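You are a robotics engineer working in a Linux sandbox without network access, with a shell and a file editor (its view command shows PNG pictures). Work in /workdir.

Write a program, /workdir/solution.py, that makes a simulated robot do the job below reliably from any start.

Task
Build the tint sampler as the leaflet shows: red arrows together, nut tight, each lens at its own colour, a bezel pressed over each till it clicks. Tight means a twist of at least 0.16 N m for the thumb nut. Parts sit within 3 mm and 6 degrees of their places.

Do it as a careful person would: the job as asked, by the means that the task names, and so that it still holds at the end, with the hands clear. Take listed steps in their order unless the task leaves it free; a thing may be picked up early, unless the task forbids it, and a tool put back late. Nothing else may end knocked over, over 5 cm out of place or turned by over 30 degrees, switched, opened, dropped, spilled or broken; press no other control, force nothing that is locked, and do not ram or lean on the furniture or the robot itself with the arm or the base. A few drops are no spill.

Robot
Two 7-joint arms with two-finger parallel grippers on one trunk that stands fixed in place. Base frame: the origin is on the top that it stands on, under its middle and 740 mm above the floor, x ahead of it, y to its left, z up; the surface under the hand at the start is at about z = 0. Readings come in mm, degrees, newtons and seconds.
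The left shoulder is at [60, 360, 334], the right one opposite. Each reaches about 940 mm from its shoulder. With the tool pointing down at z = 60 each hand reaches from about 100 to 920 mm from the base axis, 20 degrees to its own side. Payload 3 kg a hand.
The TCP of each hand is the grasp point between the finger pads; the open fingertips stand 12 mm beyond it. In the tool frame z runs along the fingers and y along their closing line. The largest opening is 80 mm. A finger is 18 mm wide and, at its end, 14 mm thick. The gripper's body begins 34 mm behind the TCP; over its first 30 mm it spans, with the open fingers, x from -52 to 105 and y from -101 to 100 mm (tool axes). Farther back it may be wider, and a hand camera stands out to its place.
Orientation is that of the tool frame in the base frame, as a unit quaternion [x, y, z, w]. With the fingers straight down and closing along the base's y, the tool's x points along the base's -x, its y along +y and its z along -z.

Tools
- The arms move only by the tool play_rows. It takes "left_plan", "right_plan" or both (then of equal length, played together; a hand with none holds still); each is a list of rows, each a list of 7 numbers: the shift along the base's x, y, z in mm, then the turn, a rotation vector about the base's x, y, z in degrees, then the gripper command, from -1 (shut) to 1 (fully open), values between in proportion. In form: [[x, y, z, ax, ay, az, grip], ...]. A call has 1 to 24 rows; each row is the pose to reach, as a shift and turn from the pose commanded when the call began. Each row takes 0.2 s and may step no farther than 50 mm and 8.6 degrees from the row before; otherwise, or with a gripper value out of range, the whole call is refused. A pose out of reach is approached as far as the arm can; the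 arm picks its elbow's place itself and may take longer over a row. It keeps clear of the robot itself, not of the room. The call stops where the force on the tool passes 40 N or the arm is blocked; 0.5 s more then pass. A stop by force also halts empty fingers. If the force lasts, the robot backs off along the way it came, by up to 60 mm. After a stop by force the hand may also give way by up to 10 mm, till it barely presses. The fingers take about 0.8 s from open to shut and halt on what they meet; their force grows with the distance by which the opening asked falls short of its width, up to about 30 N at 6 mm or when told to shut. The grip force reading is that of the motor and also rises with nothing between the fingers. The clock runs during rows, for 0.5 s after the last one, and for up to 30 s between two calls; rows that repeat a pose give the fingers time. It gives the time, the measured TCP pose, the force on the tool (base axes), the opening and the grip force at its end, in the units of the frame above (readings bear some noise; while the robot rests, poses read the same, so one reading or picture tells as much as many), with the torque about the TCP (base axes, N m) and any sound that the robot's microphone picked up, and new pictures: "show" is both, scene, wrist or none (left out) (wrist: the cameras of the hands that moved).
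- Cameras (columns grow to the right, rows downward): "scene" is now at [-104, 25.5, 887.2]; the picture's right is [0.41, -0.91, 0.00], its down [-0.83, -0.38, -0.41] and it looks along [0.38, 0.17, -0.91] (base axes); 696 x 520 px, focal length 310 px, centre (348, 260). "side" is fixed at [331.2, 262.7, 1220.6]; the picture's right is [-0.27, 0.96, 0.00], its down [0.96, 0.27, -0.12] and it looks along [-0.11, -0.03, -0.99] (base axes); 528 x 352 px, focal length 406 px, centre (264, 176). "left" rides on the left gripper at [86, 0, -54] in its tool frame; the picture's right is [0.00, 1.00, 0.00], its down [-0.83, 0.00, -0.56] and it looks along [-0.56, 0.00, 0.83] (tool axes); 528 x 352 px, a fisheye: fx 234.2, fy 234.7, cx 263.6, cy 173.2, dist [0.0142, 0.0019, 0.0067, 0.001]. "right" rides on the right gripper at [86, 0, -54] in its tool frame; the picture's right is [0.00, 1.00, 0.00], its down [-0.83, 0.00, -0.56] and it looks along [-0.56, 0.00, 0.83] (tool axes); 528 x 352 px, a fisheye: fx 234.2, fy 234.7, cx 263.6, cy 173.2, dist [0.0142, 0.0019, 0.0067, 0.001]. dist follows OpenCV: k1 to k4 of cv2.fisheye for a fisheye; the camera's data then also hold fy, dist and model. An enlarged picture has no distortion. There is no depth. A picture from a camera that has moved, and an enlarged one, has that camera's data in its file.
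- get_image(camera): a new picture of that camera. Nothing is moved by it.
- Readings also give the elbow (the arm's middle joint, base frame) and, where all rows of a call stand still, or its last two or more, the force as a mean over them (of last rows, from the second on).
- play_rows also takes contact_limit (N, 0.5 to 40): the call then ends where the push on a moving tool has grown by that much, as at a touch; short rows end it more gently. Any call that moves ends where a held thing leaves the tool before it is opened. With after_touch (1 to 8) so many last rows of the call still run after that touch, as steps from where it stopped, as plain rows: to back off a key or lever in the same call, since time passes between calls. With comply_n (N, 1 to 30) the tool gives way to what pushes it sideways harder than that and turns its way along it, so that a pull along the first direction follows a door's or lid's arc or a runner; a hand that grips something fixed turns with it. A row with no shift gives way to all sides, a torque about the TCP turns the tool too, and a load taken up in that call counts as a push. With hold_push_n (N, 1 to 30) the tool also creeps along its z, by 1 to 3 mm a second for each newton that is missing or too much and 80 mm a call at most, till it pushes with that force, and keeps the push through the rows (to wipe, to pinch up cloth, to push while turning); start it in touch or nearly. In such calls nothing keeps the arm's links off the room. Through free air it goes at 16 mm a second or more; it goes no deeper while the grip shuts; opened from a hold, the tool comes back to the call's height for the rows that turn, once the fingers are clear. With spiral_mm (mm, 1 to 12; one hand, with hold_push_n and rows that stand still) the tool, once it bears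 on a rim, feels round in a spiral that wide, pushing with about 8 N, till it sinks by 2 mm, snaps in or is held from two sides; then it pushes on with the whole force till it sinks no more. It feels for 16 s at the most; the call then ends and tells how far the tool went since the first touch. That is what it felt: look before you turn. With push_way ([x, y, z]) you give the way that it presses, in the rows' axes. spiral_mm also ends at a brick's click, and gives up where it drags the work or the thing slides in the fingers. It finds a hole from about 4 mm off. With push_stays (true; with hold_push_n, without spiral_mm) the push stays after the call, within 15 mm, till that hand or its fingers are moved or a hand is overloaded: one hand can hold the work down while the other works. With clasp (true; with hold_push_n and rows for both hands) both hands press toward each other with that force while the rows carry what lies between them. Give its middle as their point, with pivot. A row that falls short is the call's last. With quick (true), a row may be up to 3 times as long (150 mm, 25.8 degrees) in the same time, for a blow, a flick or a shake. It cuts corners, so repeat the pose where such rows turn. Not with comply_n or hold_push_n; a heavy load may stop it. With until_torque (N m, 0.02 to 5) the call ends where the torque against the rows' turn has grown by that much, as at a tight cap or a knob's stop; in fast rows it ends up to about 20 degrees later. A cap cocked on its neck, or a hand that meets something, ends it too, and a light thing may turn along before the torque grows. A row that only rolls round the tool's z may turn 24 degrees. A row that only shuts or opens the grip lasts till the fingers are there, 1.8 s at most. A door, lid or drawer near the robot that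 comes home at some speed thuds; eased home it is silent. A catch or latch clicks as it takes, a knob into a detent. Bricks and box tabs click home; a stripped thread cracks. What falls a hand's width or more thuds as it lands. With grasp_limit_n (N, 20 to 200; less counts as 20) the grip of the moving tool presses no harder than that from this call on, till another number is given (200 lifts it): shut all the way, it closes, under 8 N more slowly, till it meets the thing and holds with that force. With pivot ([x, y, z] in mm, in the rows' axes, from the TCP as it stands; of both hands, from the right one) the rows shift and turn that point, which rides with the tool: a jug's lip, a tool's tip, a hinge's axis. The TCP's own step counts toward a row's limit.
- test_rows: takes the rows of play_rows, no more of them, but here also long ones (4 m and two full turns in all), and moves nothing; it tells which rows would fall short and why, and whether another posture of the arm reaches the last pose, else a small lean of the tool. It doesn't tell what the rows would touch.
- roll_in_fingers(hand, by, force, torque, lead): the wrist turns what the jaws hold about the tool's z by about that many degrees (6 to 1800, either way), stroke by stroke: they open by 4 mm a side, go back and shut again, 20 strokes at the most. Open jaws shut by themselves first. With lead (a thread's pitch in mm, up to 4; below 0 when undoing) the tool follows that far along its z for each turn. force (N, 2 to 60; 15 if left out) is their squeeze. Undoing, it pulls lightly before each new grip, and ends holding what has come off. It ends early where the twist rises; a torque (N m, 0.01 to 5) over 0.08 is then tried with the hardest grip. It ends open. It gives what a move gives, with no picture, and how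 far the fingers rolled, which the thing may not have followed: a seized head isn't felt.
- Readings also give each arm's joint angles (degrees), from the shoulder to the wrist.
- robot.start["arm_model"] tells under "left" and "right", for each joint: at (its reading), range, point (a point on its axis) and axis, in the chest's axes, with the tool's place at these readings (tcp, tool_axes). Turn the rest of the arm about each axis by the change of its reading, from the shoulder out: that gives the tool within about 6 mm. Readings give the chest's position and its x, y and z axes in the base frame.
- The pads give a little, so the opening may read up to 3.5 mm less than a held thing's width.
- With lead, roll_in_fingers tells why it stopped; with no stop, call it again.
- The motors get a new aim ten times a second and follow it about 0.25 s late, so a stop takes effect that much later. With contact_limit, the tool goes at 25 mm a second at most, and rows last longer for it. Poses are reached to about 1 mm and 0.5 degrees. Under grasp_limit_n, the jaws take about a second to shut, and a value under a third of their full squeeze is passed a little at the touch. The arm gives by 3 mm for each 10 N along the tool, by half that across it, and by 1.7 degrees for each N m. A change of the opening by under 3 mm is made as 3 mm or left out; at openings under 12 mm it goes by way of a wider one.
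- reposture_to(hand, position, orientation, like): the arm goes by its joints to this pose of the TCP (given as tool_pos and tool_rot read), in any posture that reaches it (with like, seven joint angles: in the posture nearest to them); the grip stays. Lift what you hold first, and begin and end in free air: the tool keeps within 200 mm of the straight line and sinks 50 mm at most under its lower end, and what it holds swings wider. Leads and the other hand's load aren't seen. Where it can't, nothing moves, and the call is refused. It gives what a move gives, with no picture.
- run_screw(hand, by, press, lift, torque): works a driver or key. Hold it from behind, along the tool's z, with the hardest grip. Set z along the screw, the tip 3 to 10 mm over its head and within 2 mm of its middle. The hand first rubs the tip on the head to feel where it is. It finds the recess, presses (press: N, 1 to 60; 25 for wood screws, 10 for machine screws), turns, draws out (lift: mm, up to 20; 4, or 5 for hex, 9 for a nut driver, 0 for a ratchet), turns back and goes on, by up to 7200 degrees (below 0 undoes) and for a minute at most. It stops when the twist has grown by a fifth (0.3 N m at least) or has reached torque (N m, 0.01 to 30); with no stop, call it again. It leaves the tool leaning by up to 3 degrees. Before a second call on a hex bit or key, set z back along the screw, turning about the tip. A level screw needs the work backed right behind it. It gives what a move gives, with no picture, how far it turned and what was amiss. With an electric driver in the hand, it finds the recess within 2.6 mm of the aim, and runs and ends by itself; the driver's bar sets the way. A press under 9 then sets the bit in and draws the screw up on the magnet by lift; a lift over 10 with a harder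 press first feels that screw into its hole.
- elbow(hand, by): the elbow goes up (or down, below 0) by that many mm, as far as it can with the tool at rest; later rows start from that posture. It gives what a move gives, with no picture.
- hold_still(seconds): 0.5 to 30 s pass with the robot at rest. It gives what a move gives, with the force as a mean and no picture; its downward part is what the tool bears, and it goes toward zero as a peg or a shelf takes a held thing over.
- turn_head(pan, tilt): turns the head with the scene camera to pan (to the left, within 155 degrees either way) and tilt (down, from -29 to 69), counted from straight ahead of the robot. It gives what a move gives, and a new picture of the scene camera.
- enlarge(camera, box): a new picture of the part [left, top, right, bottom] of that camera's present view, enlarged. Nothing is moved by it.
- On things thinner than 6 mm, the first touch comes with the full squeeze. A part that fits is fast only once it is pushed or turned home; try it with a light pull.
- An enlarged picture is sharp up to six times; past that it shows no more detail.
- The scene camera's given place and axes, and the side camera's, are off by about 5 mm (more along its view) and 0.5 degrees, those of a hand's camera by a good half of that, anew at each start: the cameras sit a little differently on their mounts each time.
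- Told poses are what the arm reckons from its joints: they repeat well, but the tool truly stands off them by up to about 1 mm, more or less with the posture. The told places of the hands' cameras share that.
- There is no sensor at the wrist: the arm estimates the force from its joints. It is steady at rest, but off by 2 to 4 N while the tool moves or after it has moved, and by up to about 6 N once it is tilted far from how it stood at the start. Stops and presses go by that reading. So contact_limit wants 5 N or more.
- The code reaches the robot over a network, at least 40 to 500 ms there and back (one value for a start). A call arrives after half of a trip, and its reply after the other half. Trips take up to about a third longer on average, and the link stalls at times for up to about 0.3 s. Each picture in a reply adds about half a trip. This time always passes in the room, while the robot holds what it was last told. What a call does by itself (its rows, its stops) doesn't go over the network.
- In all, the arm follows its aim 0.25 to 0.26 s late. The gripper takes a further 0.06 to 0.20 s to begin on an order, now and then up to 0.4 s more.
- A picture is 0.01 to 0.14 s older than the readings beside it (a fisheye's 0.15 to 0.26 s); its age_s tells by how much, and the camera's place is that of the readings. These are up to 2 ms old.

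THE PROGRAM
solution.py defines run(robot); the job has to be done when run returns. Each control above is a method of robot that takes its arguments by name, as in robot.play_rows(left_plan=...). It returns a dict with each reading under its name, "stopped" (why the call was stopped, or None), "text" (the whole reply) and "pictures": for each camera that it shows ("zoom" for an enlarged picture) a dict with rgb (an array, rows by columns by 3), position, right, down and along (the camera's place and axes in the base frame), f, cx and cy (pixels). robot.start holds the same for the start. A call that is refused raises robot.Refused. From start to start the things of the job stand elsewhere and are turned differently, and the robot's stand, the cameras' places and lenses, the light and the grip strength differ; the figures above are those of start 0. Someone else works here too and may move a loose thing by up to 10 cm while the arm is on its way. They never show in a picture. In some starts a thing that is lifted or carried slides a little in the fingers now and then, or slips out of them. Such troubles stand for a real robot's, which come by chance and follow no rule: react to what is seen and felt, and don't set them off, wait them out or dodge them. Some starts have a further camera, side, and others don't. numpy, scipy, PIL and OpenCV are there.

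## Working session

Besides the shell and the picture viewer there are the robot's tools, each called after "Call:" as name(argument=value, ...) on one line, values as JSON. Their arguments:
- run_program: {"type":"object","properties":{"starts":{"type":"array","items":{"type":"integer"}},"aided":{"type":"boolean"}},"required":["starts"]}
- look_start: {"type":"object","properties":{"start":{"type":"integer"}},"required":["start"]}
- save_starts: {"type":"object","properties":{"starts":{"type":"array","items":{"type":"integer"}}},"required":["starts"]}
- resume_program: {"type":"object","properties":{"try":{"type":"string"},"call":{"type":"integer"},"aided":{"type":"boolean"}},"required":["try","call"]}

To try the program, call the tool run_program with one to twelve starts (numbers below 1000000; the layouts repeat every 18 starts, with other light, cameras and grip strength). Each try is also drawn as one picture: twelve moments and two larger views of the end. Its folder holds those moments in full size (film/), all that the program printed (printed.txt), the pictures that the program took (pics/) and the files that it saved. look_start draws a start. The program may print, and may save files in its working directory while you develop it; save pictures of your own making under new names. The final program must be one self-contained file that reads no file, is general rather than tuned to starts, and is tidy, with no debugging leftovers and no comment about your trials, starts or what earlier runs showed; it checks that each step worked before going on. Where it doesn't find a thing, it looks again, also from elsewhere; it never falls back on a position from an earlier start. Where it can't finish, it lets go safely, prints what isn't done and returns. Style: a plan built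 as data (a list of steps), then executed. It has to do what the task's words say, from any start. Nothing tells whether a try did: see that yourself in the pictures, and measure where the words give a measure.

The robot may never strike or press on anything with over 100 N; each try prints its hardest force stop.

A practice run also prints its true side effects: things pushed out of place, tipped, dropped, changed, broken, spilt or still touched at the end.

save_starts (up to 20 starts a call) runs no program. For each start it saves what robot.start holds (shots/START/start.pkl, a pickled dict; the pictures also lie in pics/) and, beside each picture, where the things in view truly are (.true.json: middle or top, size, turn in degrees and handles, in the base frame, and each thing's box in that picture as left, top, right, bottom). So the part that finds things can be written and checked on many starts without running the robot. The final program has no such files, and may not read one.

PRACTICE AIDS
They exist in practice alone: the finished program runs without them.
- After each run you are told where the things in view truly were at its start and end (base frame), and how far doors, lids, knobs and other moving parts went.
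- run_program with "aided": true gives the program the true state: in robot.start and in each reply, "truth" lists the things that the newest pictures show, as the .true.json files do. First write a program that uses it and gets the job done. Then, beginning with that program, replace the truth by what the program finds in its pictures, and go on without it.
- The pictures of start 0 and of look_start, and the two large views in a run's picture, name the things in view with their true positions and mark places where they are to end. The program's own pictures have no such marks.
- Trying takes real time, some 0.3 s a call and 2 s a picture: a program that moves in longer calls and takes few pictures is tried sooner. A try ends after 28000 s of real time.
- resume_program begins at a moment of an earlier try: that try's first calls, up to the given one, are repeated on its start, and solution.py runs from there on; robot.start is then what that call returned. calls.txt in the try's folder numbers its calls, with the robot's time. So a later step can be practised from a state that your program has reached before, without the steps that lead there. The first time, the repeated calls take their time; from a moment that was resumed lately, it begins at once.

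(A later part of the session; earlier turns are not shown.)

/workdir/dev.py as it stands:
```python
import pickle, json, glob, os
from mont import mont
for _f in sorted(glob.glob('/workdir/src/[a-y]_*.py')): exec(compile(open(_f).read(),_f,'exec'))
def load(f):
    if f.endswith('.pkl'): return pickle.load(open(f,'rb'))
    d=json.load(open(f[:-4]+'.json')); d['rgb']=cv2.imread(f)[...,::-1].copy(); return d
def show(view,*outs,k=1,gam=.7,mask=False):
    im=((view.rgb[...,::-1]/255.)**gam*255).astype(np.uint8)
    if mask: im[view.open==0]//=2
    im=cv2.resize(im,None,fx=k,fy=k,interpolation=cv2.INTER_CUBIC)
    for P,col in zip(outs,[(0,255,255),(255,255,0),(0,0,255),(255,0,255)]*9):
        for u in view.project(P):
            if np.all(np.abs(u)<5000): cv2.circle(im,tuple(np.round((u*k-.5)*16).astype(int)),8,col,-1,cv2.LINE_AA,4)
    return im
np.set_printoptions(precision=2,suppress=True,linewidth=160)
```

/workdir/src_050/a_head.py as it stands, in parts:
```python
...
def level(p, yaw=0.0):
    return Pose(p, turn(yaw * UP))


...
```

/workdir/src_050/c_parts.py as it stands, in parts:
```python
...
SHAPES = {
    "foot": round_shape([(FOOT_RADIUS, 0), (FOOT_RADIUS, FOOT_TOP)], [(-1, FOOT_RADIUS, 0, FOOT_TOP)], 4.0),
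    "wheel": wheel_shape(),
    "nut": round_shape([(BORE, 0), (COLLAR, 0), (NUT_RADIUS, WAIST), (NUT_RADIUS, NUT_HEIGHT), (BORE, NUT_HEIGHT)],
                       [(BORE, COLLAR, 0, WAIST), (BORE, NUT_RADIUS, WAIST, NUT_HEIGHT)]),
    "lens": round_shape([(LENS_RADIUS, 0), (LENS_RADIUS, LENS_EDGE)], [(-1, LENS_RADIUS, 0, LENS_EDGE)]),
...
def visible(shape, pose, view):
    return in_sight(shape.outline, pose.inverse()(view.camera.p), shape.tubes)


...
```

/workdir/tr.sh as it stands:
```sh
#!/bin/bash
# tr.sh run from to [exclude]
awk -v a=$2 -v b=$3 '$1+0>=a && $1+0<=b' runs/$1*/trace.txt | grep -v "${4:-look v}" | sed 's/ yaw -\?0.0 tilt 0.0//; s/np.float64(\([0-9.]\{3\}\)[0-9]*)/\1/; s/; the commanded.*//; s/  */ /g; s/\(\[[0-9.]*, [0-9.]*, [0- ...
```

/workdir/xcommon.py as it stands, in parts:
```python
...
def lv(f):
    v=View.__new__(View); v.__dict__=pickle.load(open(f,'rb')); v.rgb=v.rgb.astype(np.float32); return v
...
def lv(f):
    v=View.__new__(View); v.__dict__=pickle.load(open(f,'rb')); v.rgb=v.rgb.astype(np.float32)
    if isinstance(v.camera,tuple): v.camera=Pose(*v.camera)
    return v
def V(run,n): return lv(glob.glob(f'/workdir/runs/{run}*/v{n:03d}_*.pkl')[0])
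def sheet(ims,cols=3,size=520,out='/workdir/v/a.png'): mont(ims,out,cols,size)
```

Call:
run_program(starts=[2,7,30])

```text
start 2: the program ran to its end; ended at 4361 s after 1662 calls; force stops 0; side effects: none; picture: runs/056_start2/film.png
truly, at the start (base frame, mm): sampler foot middle [340.0, 180.0, 29.0], turned -90.0 degrees; lens wheel middle [403.0, 507.0, 12.0], turned 179.0 degrees; tinted lens disc middle [300.0, -85.0, 23.0], turned -90.0 degrees; tinted lens disc middle [227.0, -151.0, 23.0], turned -88.0 degrees; tinted lens disc middle [301.0, -226.0, 23.0], turned -88.0 degrees; tinted lens disc middle [238.0, -11.0, 23.0], turned -113.0 degrees; tinted lens disc middle [227.0, -228.0, 23.0], turned -94.0 degrees; tinted lens disc middle [296.0, -158.0, 23.0], turned -81.0 degrees; tinted lens disc middle [230.0, -85.0, 23.0], turned -99.0 degrees; tinted lens disc middle [300.0, -15.0, 23.0], turned -90.0 degrees; thumb nut middle [455.0, 336.0, 8.0], turned -85.0 degrees; bezel ring middle [399.0, 6.0, 5.0], turned -5.0 degrees; bezel ring middle [129.0, 68.0, 5.0], turned -114.0 degrees; bezel ring middle [401.0, -324.0, 5.0], turned 94.0 degrees; bezel ring middle [399.0, -107.0, 5.0], turned 165.0 degrees; bezel ring middle [490.0, -15.0, 5.0], turned 155.0 degrees
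truly, at the end (base frame, mm): sampler foot middle [339.0, 180.0, 29.0], turned -90.0 degrees; lens wheel middle [339.0, 180.0, 34.0], turned -90.0 degrees; tinted lens disc middle [265.0, 149.0, 29.0], turned 173.0 degrees; tinted lens disc middle [227.0, -151.0, 23.0], turned -88.0 degrees; tinted lens disc middle [301.0, -226.0, 23.0], turned -88.0 degrees; tinted lens disc middle [238.0, -11.0, 23.0], turned -113.0 degrees; tinted lens disc middle [227.0, -228.0, 23.0], turned -94.0 degrees; tinted lens disc middle [296.0, -158.0, 23.0], turned -81.0 degrees; tinted lens disc middle [464.0, 219.0, 18.0], turned -110.0 degrees; tinted lens disc middle [300.0, -15.0, 23.0], turned -90.0 degrees; thumb nut middle [339.0, 180.0, 54.0], turned 105.0 degrees; bezel ring middle [399.0, 6.0, 5.0], turned -5.0 degrees; bezel ring middle [129.0, 68.0, 5.0], turned -114.0 degrees; bezel ring middle [401.0, -324.0, 5.0], turned 94.0 degrees; bezel ring middle [399.0, -107.0, 5.0], turned 165.0 degrees; bezel ring middle [490.0, -15.0, 5.0], turned 155.0 degrees
seat the purple lens: the purple lens is not where it was
seat the purple lens: the purple lens is not where it was
seat the purple lens: the purple lens is not where it was
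seat the purple lens: the purple lens is not where it was
seat the purple lens: the purple lens is not where it was
seat the purple lens: the purple lens is not where it was
seat the purple lens: the purple lens is not where it was
seat the purple lens: the purple lens is not where it was
seat the purple lens: the purple lens is not where it was
seat the purple lens: the purple lens is not where it was
seat the purple lens: the purple lens is not where it was
seat the purple lens: the purple lens is not where it was
seat the purple lens: the purple lens is not where it was
seat the purple lens: the purple lens is not where it was
seat the purple lens: the purple lens is not where it was
seat the purple lens: the purple lens is not where it was
seat the purple lens: the purple lens is not where it was
seat the purple lens: the purple lens is not where it was
seat the purple lens: the purple lens is not where it was
seat the purple lens: the purple lens is not where it was
Not done: seat the purple lens; strand pink; seat the pink lens; strand brown; seat the brown lens; strand green; seat the green lens; leave the sampler facing as it did

start 7: the program ran to its end; ended at 3276 s after 1243 calls; force stops 0; side effects: none; picture: runs/056_start7/film.png
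truly, at the start (base frame, mm): sampler foot middle [393.0, 170.0, 29.0], turned 90.0 degrees; lens wheel middle [273.0, 562.0, 12.0], turned 17.0 degrees; tinted lens disc middle [295.0, -79.0, 23.0], turned -89.0 degrees; tinted lens disc middle [238.0, -149.0, 23.0], turned -86.0 degrees; tinted lens disc middle [300.0, -225.0, 23.0], turned -90.0 degrees; tinted lens disc middle [234.0, -10.0, 23.0], turned -95.0 degrees; tinted lens disc middle [234.0, -226.0, 23.0], turned -105.0 degrees; tinted lens disc middle [306.0, -152.0, 23.0], turned -92.0 degrees; tinted lens disc middle [223.0, -86.0, 23.0], turned -89.0 degrees; tinted lens disc middle [305.0, -14.0, 23.0], turned -88.0 degrees; thumb nut middle [489.0, 484.0, 8.0], turned 23.0 degrees; bezel ring middle [375.0, 0.0, 5.0], turned -90.0 degrees; bezel ring middle [195.0, 184.0, 5.0], turned 103.0 degrees; bezel ring middle [412.0, -90.0, 5.0], turned 119.0 degrees; bezel ring middle [94.0, -165.0, 5.0], turned 93.0 degrees; bezel ring middle [629.0, -211.0, 5.0], turned -156.0 degrees
truly, at the end (base frame, mm): sampler foot middle [392.0, 170.0, 29.0], turned 90.0 degrees; lens wheel middle [392.0, 170.0, 34.0], turned 91.0 degrees; tinted lens disc middle [385.0, 110.0, 32.0], turned 129.0 degrees; tinted lens disc middle [238.0, -149.0, 23.0], turned -86.0 degrees; tinted lens disc middle [300.0, -225.0, 23.0], turned -90.0 degrees; tinted lens disc middle [234.0, -10.0, 23.0], turned -95.0 degrees; tinted lens disc middle [234.0, -226.0, 23.0], turned -105.0 degrees; tinted lens disc middle [306.0, -152.0, 23.0], turned -92.0 degrees; tinted lens disc middle [223.0, -86.0, 23.0], turned -89.0 degrees; tinted lens disc middle [305.0, -14.0, 23.0], turned -88.0 degrees; thumb nut middle [392.0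, 170.0, 54.0], turned 28.0 degrees; bezel ring middle [375.0, 0.0, 5.0], turned -90.0 degrees; bezel ring middle [195.0, 184.0, 5.0], turned 103.0 degrees; bezel ring middle [412.0, -90.0, 5.0], turned 119.0 degrees; bezel ring middle [94.0, -165.0, 5.0], turned 93.0 degrees; bezel ring middle [629.0, -211.0, 5.0], turned -156.0 degrees
seat the grey lens: the grey lens is not where it was
seat the grey lens: the grey lens is not where it was
seat the grey lens: the grey lens is not where it was
seat the grey lens: the grey lens is not where it was
seat the grey lens: the grey lens is not where it was
seat the grey lens: the grey lens has to be taken another way
seat the grey lens: the fingers met something beside the grey lens
seat the grey lens: the grey lens is not where it was
seat the grey lens: the grey lens is not where it was
seat the grey lens: the grey lens is not where it was
seat the grey lens: the grey lens is not where it was
seat the grey lens: the grey lens is not where it was
seat the grey lens: the grey lens is not where it was
seat the grey lens: the grey lens is not where it was
seat the grey lens: the grey lens has to be taken another way
seat the grey lens: the grey lens is not where it was
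seat the grey lens: the grey lens is not where it was
seat the grey lens: the grey lens has to be taken another way
seat the grey lens: the grey lens is not where it was
seat the grey lens: the grey lens is not where it was
Not done: seat the grey lens; strand purple; seat the purple lens; strand pink; seat the pink lens; strand brown; seat the brown lens; strand green; seat the green lens; leave the sampler facing as it did

start 30: the program ran to its end; ended at 3499 s after 1468 calls; force stops 0; side effects: none; picture: runs/056_start30/film.png
truly, at the start (base frame, mm): sampler foot middle [275.0, 165.0, 29.0], turned 179.0 degrees; lens wheel middle [326.0, 532.0, 12.0], turned -108.0 degrees; tinted lens disc middle [300.0, -85.0, 23.0], turned -90.0 degrees; tinted lens disc middle [230.0, -155.0, 23.0], turned -90.0 degrees; tinted lens disc middle [297.0, -230.0, 23.0], turned -82.0 degrees; tinted lens disc middle [230.0, -18.0, 23.0], turned -87.0 degrees; tinted lens disc middle [230.0, -225.0, 23.0], turned -90.0 degrees; tinted lens disc middle [300.0, -155.0, 23.0], turned -90.0 degrees; tinted lens disc middle [230.0, -85.0, 23.0], turned -90.0 degrees; tinted lens disc middle [303.0, -12.0, 23.0], turned -88.0 degrees; thumb nut middle [472.0, 300.0, 8.0], turned -116.0 degrees; bezel ring middle [467.0, -28.0, 5.0], turned -126.0 degrees; bezel ring middle [565.0, -147.0, 5.0], turned 142.0 degrees; bezel ring middle [463.0, -153.0, 5.0], turned 62.0 degrees; bezel ring middle [247.0, -325.0, 5.0], turned -6.0 degrees; bezel ring middle [457.0, 126.0, 5.0], turned -129.0 degrees
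truly, at the end (base frame, mm): sampler foot middle [275.0, 164.0, 29.0], turned 179.0 degrees; lens wheel middle [275.0, 164.0, 34.0], turned 179.0 degrees; tinted lens disc middle [240.0, 92.0, 31.0], turned 122.0 degrees; tinted lens disc middle [230.0, -155.0, 23.0], turned -90.0 degrees; tinted lens disc middle [297.0, -230.0, 23.0], turned -82.0 degrees; tinted lens disc middle [230.0, -18.0, 23.0], turned -87.0 degrees; tinted lens disc middle [230.0, -225.0, 23.0], turned -90.0 degrees; tinted lens disc middle [300.0, -155.0, 23.0], turned -90.0 degrees; tinted lens disc middle [230.0, -85.0, 23.0], turned -90.0 degrees; tinted lens disc middle [303.0, -12.0, 23.0], turned -88.0 degrees; thumb nut middle [275.0, 164.0, 54.0], turned 14.0 degrees; bezel ring middle [467.0, -28.0, 5.0], turned -126.0 degrees; bezel ring middle [565.0, -147.0, 5.0], turned 142.0 degrees; bezel ring middle [463.0, -153.0, 5.0], turned 62.0 degrees; bezel ring middle [247.0, -325.0, 5.0], turned -6.0 degrees; bezel ring middle [457.0, 126.0, 5.0], turned -129.0 degrees
seat the grey lens: the fingers met something beside the grey lens
seat the grey lens: the fingers met something beside the grey lens
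seat the grey lens: the grey lens is not where it was
seat the grey lens: the grey lens is not where it was
seat the grey lens: the grey lens is not where it was
seat the grey lens: the grey lens is not where it was
seat the grey lens: the grey lens is not where it was
seat the grey lens: the grey lens is not where it was
seat the grey lens: the grey lens is not where it was
seat the grey lens: the grey lens is not where it was
seat the grey lens: the grey lens is not where it was
seat the grey lens: the grey lens is not where it was
seat the grey lens: the grey lens is not where it was
seat the grey lens: the grey lens is not where it was
seat the grey lens: the grey lens is not where it was
seat the grey lens: the grey lens is not where it was
seat the grey lens: the grey lens is not where it was
seat the grey lens: the grey lens is not where it was
seat the grey lens: the grey lens is not where it was
seat the grey lens: the grey lens is not where it was
Not done: seat the grey lens; strand purple; seat the purple lens; strand pink; seat the pink lens; strand brown; seat the brown lens; strand green; seat the green lens; leave the sampler facing as it did
```

```bash
cd /workdir; for s in 2 7 30; do echo == $s; grep "DROP\|SETBACK\| sight .* lens\|FIT.*lens\|inspect\|! call" runs/056_start$s/trace.txt | sed 's/ yaw -\?[0-9.]*//; s/  */ /g; s/\[[0-9., ]*\] v/v/; s/(.foot., 2.0[^)]*)//; s/play_rows stopped in//; s/: the force.*//' | grep -v "inspect \[\]\|not where it was" | cut -c1-150 | head -34; done
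```

```text
== 2
 121.2 ! call 55  row 21 (left hand)
 172.2 ! call 74  row 8 (left hand): the torque grew by the amount asked; the commanded pose is now the measured one None
 330.1 ! call 146  row 11 (left hand): the torque grew by the amount asked; the commanded pose is now the measured one None
 375.4 sight grey lens [299.86 -85.44 20.86] tilt 0.0 was [299.33 -83.99 20. ] v017_lens
 394.2 DROP grey wheel [386.89 251.31 33. ]
 399.0 inspect [, ('lens', 0.6, 393.0, 15.0, 20.0), ('lens', 0.68, 369.0, 255.0, 30.0), ('lens', 0.54, 360.0, 248.0, 30.0), ('bezel', 0.68, 398.0, 7.0
 447.2 sight grey lens [386.03 250.19 30.29] tilt 0.0 was [369.14 254.68 30.11] v019_lens
 453.1 ! call 206  row 11 (right hand)
 473.7 sight grey lens [119.93 160.61 0.9 ] tilt 0.0 was [119.52 160.8 0. ] v020_lens
 549.7 FIT grey lens [-3.4 -2.57 2.12] tilt 7.9
 554.0 sight purple lens [229.75 -85.39 20.79] tilt 0.0 was [235.88 -86.74 20. ] v028_lens
 572.8 DROP purple foot [462.72 217.09 24. ]
 577.6 inspect [, ('lens', 0.74, 389.0, 17.0, 20.0), ('bezel', 0.74, 399.0, 6.0, 0.0), ('bezel', 0.62, 391.0, 16.0, 0.0)]
 750.6 sight purple lens None was [307.52 253.54 26.27] v031_lens
 756.4 inspect [, ('lens', 0.65, 392.0, 16.0, 20.0), ('bezel', 0.72, 396.0, 12.0, 0.0)]
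 930.0 sight purple lens None was [307.52 253.54 26.27] v034_lens
 935.7 inspect [, ('lens', 0.65, 394.0, 12.0, 20.0), ('bezel', 0.74, 396.0, 12.0, 0.0)]
1110.5 sight purple lens None was [307.52 253.54 26.27] v037_lens
1116.0 inspect [, ('lens', 0.71, 402.0, 20.0, 20.0), ('bezel', 0.74, 399.0, 4.0, 0.0), ('bezel', 0.6, 400.0, 17.0, 0.0)]
1289.3 sight purple lens None was [307.52 253.54 26.27] v040_lens
1294.8 inspect [, ('lens', 0.52, 396.0, 12.0, 20.0)]
1468.0 sight purple lens None was [307.52 253.54 26.27] v043_lens
1473.2 inspect [, ('lens', 0.74, 403.0, 18.0, 20.0), ('bezel', 0.75, 399.0, 4.0, 0.0)]
1648.0 sight purple lens None was [307.52 253.54 26.27] v046_lens
1824.5 sight purple lens None was [307.52 253.54 26.27] v049_lens
1830.8 inspect [, ('lens', 0.74, 404.0, 19.0, 20.0), ('bezel', 0.74, 400.0, 4.0, 0.0)]
2003.9 sight purple lens None was [307.52 253.54 26.27] v052_lens
2010.6 inspect [, ('lens', 0.75, 403.0, 19.0, 20.0), ('bezel', 0.73, 399.0, 4.0, 0.0)]
2181.8 sight purple lens None was [307.52 253.54 26.27] v055_lens
2357.0 sight purple lens None was [307.52 253.54 26.27] v058_lens
2362.7 inspect [, ('lens', 0.52, 396.0, 12.0, 20.0)]
2539.1 sight purple lens None was [307.52 253.54 26.27] v061_lens
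2543.7 inspect [, ('lens', 0.71, 390.0, 21.0, 20.0), ('bezel', 0.77, 400.0, 6.0, 0.0), ('bezel', 0.63, 392.0, 18.0, 0.0)]
2714.8 sight purple lens None was [307.52 253.54 26.27] v064_lens
== 7
 319.3 ! call 138  row 8 (left hand): the torque grew by the amount asked; the commanded pose is now the measured one None
 368.7 sight grey lens [294.22 -78.87 21.3 ] tilt 0.0 was [291.88 -73.92 20. ] v017_lens
 388.5 DROP grey wheel [368.6 108.18 33. ]
 393.2 inspect [, ('lens', 0.74, 367.0, 8.0, 20.0), ('lens', 0.76, 361.0, 96.0, 30.0), ('bezel', 0.68, 375.0, -0.0, 0.0)]
 439.6 sight grey lens [356.66 94.37 32.53] tilt 0.0 was [361.31 96.42 29.54] v019_lens
 446.8 ! call 199  row 12 (left hand)
 454.6 inspect [, ('lens', 0.73, 367.0, 8.0, 20.0), ('bezel', 0.71, 375.0, -1.0, 0.0)]
 628.9 sight grey lens None was [420.55 91.12 32.53] v021_lens
 633.6 inspect [, ('lens', 0.67, 375.0, 7.0, 20.0), ('bezel', 0.78, 375.0, -1.0, 0.0)]
 809.2 sight grey lens None was [467.62 134.03 32.53] v023_lens
 813.9 inspect [, ('lens', 0.68, 376.0, 9.0, 20.0), ('lens', 0.78, 323.0, 194.0, 30.0), ('lens', 0.76, 427.0, 237.0, 30.0), ('bezel', 0.78, 373.0, 2.0
 859.9 sight grey lens None was [323.16 194.35 29.77] v025_lens
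1044.3 sight grey lens None was [325.86 138.68 29.77] v027_lens
1053.5 inspect [, ('lens', 0.67, 383.0, 10.0, 20.0), ('lens', 0.64, 375.0, -1.0, 20.0), ('lens', 0.75, 427.0, 101.0, 30.0), ('lens', 0.74, 364.0, 103.
1100.4 sight grey lens [383.35 108.12 29.57] tilt 9.2 was [363.79 103.28 29.57] v029_lens
1100.4 SETBACK the grey lens has to be taken another way call 441
1104.8 sight grey lens [361.85 96.08 24.48] tilt 0.0 was [383.35 108.12 29.57] v030_lens
1111.9 ! call 445  row 10 (right hand)
1111.9 SETBACK the fingers met something beside the grey lens call 445
1117.8 inspect [, ('lens', 0.71, 375.0, 13.0, 20.0), ('lens', 0.66, 372.0, 1.0, 20.0), ('bezel', 0.73, 377.0, -0.0, 0.0)]
1296.9 sight grey lens None was [361.85 96.08 24.48] v032_lens
1301.8 inspect [, ('lens', 0.68, 376.0, 17.0, 20.0), ('lens', 0.64, 374.0, -0.0, 20.0), ('bezel', 0.82, 375.0, -1.0, 0.0), ('bezel', 0.65, 377.0, 14.0
1477.9 sight grey lens None was [423.98 95.02 24.48] v034_lens
1483.4 inspect [, ('lens', 0.69, 384.0, 8.0, 20.0), ('lens', 0.63, 370.0, 5.0, 20.0), ('bezel', 0.83, 374.0, -1.0, 0.0), ('bezel', 0.65, 379.0, 11.0, 
1665.1 sight grey lens None was [468.14 139.17 24.48] v036_lens
1672.9 inspect [, ('lens', 0.74, 368.0, 6.0, 20.0), ('lens', 0.8, 418.0, 239.0, 30.0), ('bezel', 0.69, 377.0, -1.0, 0.0)]
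1720.9 sight grey lens None was [417.81 239.48 29.58] v038_lens
1728.6 inspect [, ('lens', 0.68, 375.0, 9.0, 20.0), ('bezel', 0.68, 375.0, 0.0, 0.0)]
1905.6 sight grey lens None was [361.27 236.57 29.58] v040_lens
2087.5 sight grey lens None was [323.94 195.05 29.58] v042_lens
2092.3 inspect [, ('lens', 0.73, 369.0, 8.0, 20.0), ('bezel', 0.69, 378.0, -1.0, 0.0)]
2272.1 sight grey lens None was [327. 139.4 29.58] v044_lens
2278.8 inspect [, ('lens', 0.66, 372.0, 17.0, 20.0), ('lens', 0.65, 373.0, 1.0, 20.0), ('bezel', 0.81, 375.0, -0.0, 0.0), ('bezel', 0.62, 375.0, 14.0,
2456.7 sight grey lens [382.26 108.15 30.23] tilt 9.9 was [368.83 101.31 29.58] v046_lens
== 30
 153.0 ! call 80  row 4 (right hand): the torque grew by the amount asked; the commanded pose is now the measured one None
 222.6 ! call 124  row 11 (right hand): the torque grew by the amount asked; the commanded pose is now the measured one None
 296.6 ! call 168  row 4 (right hand): the torque grew by the amount asked; the commanded pose is now the measured one None
 413.9 ! call 230  row 6 (right hand): the torque grew by the amount asked; the commanded pose is now the measured one None
 450.1 sight grey lens [299.49 -85.38 21.6 ] tilt 0.0 was [297.14 -84.71 20. ] v021_lens
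 469.3 DROP grey wheel [238.63 106.26 33. ]
 473.5 inspect [, ('lens', 0.68, 246.0, 89.0, 30.0)]
 518.1 sight grey lens [244.55 90.45 23.32] tilt 0.0 was [245.99 88.53 29.82] v023_lens
 524.0 ! call 286  row 7 (right hand)
 524.0 SETBACK the fingers met something beside the grey lens call 286
 531.6 sight grey lens [244.32 91.35 22.9 ] tilt 0.0 was [244.55 90.45 23.32] v024_lens
 537.8 ! call 294  row 8 (right hand)
 537.8 SETBACK the fingers met something beside the grey lens call 294
 541.9 sight grey lens [249.31 88.58 30.22] tilt 1.7 was [244.32 91.35 22.9 ] v025_lens
 548.3 ! call 299  row 10 (right hand)
 556.1 inspect [, ('lens', 0.75, 206.0, 191.0, 30.0), ('lens', 0.68, 243.0, 93.0, 30.0)]
 600.3 sight grey lens [196.76 195.42 33.22] tilt 4.8 was [206.06 190.82 29.66] v027_lens
 614.0 inspect [, ('lens', 0.68, 248.0, 90.0, 30.0)]
 782.1 sight grey lens [236.68 95.4 30.08] tilt 12.2 was [199.46 129.76 33.22] v029_lens
 796.3 inspect [, ('lens', 0.91, 240.0, 95.0, 30.0)]
 961.4 sight grey lens [239.1 94.43 29.61] tilt 12.6 was [240.43 94.61 29.69] v031_lens
 975.1 inspect [, ('lens', 0.8, 243.0, 93.0, 30.0)]
1141.2 sight grey lens None was [298.66 90.69 29.61] v033_lens
1145.4 inspect [, ('lens', 0.89, 242.0, 94.0, 30.0)]
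1314.5 sight grey lens [347.18 128.69 31.41] tilt 4.9 was [345.66 128.39 29.61] v035_lens
1329.6 inspect [, ('lens', 0.62, 247.0, 94.0, 30.0)]
1496.6 sight grey lens None was [351.67 190.96 31.41] v037_lens
1505.1 inspect [, ('lens', 0.86, 243.0, 92.0, 30.0), ('lens', 0.72, 248.0, 231.0, 30.0)]
1550.5 sight grey lens None was [248.12 231.38 29.72] v039_lens
1555.1 inspect [, ('lens', 0.72, 243.0, 91.0, 30.0)]
1725.4 sight grey lens None was [209.42 192.84 29.72] v041_lens
1732.1 inspect [, ('lens', 0.82, 240.0, 91.0, 30.0)]
1896.2 sight grey lens None was [209.57 137.34 29.72] v043_lens
1901.2 inspect [, ('lens', 0.74, 243.0, 91.0, 30.0)]
```

```bash
cd /workdir; cat > t72.py <<'E'
from xcommon import *
L=SHAPES['lens']
def o(run,n,p,t=0): v=V(run,n); P=level(p); return show(v,P(visible(L,P,v).points))
ims=[show(V('056_start2',30)),show(V('056_start2',33)),o('056_start7',19,[356.66,94.37,32.53]),o('056_start7',30,[361.85,96.08,24.48]),o('056_start30',23,[244.55,90.45,23.32]),o('056_start30',25,[249.31,88.58,30.22]),o('056_start30',27,[196.76,195.42,33.22]),show(V('056_start30',29)),show(V('056_start30',31))]
sheet(ims,3,480)
E
python t72.py; W=150 ./tr.sh 056_start30 770 975 'tint\|look v\|round\|survey\|merit 1.0'
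```

```text
 781.0 travel right merit 28.7 [199. 130. 90.] yaw -210 [ 72. 19. 2. 136. -2. 26. -74.]
 782.1 sight grey lens [236.68 95.4 30.08] yaw 0.6 tilt 12.2 was [199.46 129.76 33.22] [0.72, 0.74, 0.6..] v029_lens
 790.4 SETBACK the grey lens is not where it was call 397
 795.2 travel right merit 30.5 [278. 164. 302.] yaw -150 [ 64. 5. 4. 117. -1. 58. -142.]
 796.3 sight foot [272.97 164.24 0.19] yaw 89.1 tilt 0.0 was [278.2 164.03 1.17] [1.0] v030_foot
 796.3 wheel [273.39 164.46 23.13] yaw 89.1 tilt 0.0 sup 0.81
 796.3 inspect [('foot', 2.0, 273.0, 164.0, 1.0), ('lens', 0.91, 240.0, 95.0, 30.0)]
 960.1 travel right merit 23.3 [240. 95. 90.] yaw -210 [ 66. 16. 3. 140. -2. 24. -80.]
 961.4 sight grey lens [239.1 94.43 29.61] yaw -30.0 tilt 12.6 was [240.43 94.61 29.69] [0.53, 0.72, 0.79..] v031_lens
 969.6 SETBACK the grey lens is not where it was call 469
 973.8 travel right merit 30.8 [274. 164. 302.] yaw -240 [ 64. 5. 4. 117. -0. 58. -52.]
```

View /workdir/v/a.png

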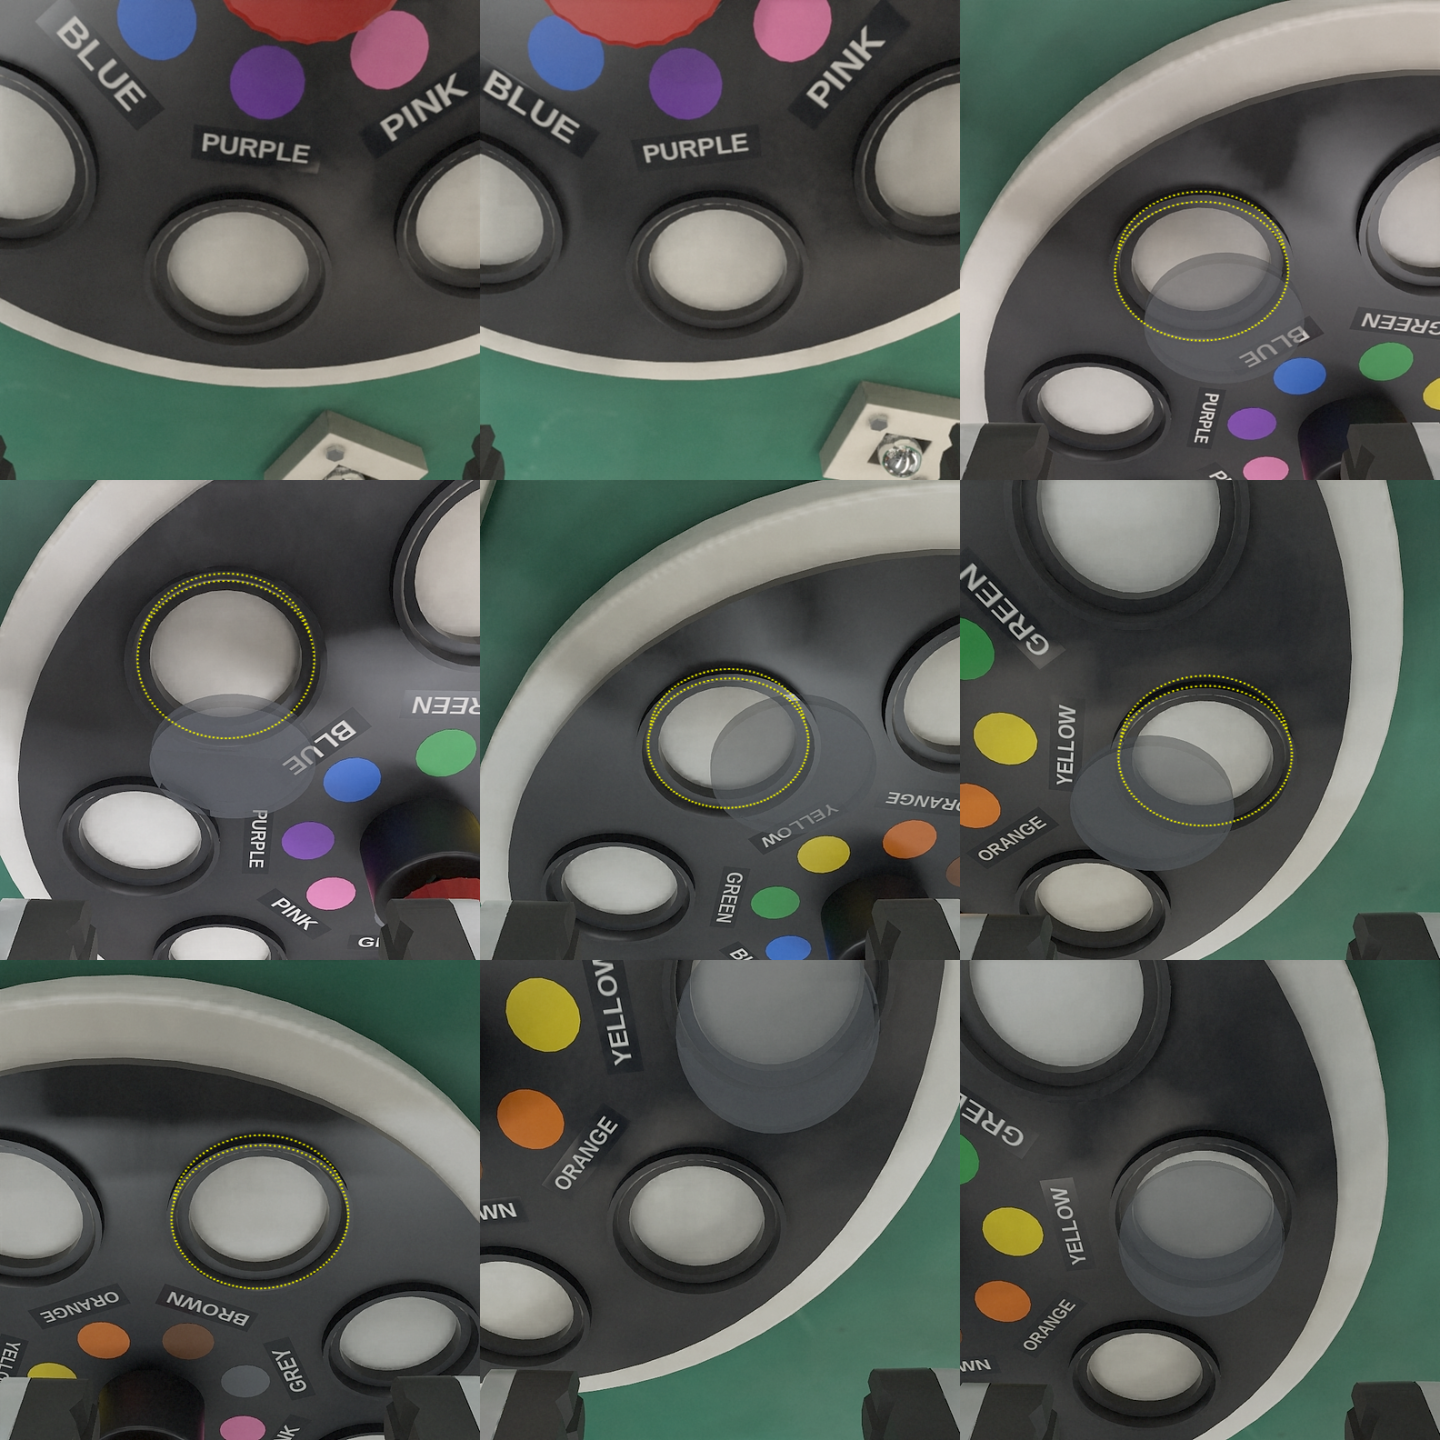

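```bash
cd /workdir; ls runs/056_start2/ | grep foot | head -8; cat > t73.py <<'E'
from xcommon import *
fs=sorted(glob.glob('runs/056_start2/v*_foot.pkl'))[1:7]
sheet([show(lv(f)) for f in fs],3,480)
E
python t73.py; W=150 ./tr.sh 056_start2 575 752 'tint\|look v\|survey'; ls runs/056_start2/pics | awk -F_ '$1+0>=285 && $1+0<=365' | grep png | tr '\n' ' '
```

```text
v001_foot.pkl
v018_foot.pkl
v029_foot.pkl
v032_foot.pkl
v035_foot.pkl
v038_foot.pkl
v041_foot.pkl
v044_foot.pkl
 576.3 travel right merit 31.7 [338. 180. 300.] yaw -0 [ 62. 12. 1. 108. -0. 60. 63.]
 577.6 sight foot [338.14 179.17 -0.29] yaw -179.6 tilt 0.0 was [338.31 179.7 0.27] [1.0] v029_foot
 577.6 wheel [338.21 179.37 22.16] yaw -179.8 tilt 0.0 sup 0.75
 577.6 inspect [('foot', 2.0, 338.0, 179.0, 0.0), ('lens', 0.74, 389.0, 17.0, 20.0), ('bezel', 0.74, 399.0, 6.0, 0.0), ('bezel', 0.62, 391.0, 16.0, 0.
 592.6 round 16 weakest [(0.61, 'purple lens', 308.0, 254.0, 26.0), (0.74, 'bezel', 394.0, -107.0, 0.0), (0.79, 'bezel', 394.0, 5.0, 0.0)]
 619.7 travel left merit 1.0 [430. 640. 400.] yaw -150 [ -35. -17. -2. 127. -1. 70. -186.]
 619.7 round 16 weakest [(0.61, 'purple lens', 308.0, 254.0, 26.0), (0.74, 'bezel', 394.0, -107.0, 0.0), (0.79, 'bezel', 394.0, 5.0, 0.0)]
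 640.6 travel right merit 1.0 [ 430. -640. 400.] yaw -210 [ -35. -17. -2. 127. -1. 70. -187.]
 640.6 round 16 weakest [(0.61, 'purple lens', 308.0, 254.0, 26.0), (0.76, 'bezel', 395.0, -111.0, 0.0), (0.79, 'bezel', 394.0, 5.0, 0.0)]
 662.9 travel left merit 1.0 [420. 129. 400.] yaw -180 [ 33. -24. 0. 133. -0. 70. -147.]
 662.9 round 16 weakest [(0.61, 'purple lens', 308.0, 254.0, 26.0), (0.76, 'bezel', 395.0, -111.0, 0.0), (0.81, 'bezel', 402.0, 8.0, 0.0)]
 695.1 travel right merit 1.0 [ 419. -130. 400.] yaw -180 [ 33. -24. -0. 133. -0. 70. -147.]
 695.1 round 16 weakest [(0.61, 'purple lens', 308.0, 254.0, 26.0), (0.81, 'pink lens', 293.0, -15.0, 20.0), (0.82, 'bezel', 398.0, 3.0, 0.0)]
 724.4 travel left merit 1.0 [150. 760. 400.] yaw -120 [ -74. -27. -3. 136. -2. 71. -196.]
 724.4 round 16 weakest [(0.61, 'purple lens', 308.0, 254.0, 26.0), (0.81, 'pink lens', 293.0, -15.0, 20.0), (0.82, 'bezel', 398.0, 3.0, 0.0)]
 737.8 travel right merit 1.0 [ 150. -760. 400.] yaw -240 [ -78. -27. 0. 136. 0. 71. -198.]
 737.8 round 16 weakest [(0.61, 'purple lens', 308.0, 254.0, 26.0), (0.81, 'pink lens', 293.0, -15.0, 20.0), (0.82, 'bezel', 398.0, 3.0, 0.0)]
 750.6 travel right merit 30.6 [307. 254. 90.] yaw -240 [ 66. 38. 2. 101. -2. 41. -51.]
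 750.6 wheel [338.71 179.51 22.5 ] yaw -179.9 tilt 0.0 sup 0.84
 750.6 pocket None 0.63 0.64 v030_pocket
 750.6 sight purple lens None was [307.52 253.54 26.27] [0.36] v031_lens
 750.6 SETBACK the purple lens is not where it was call 336
290_zoom.png 299_zoom.png 301_zoom.png 314_zoom.png 317_scene.png 318_zoom.png 319_zoom.png 320_zoom.png 321_zoom.png 322_zoom.png 323_zoom.png 324_zoom.png 325_zoom.png 326_zoom.png 328_left.png 329_zoom.png 330_zoom.png 331_zoom.png 333_zoom.png 334_zoom.png 337_right.png 338_zoom.png 339_zoom.png 340_zoom.png 341_zoom.png 346_left.png 347_zoom.png 348_zoom.png 349_zoom.png 350_zoom.png 351_zoom.png 352_zoom.png 353_zoom.png 359_right.png 360_zoom.png 361_zoom.png 362_zoom.png 363_zoom.png 364_zoom.png 365_zoom.png 
```

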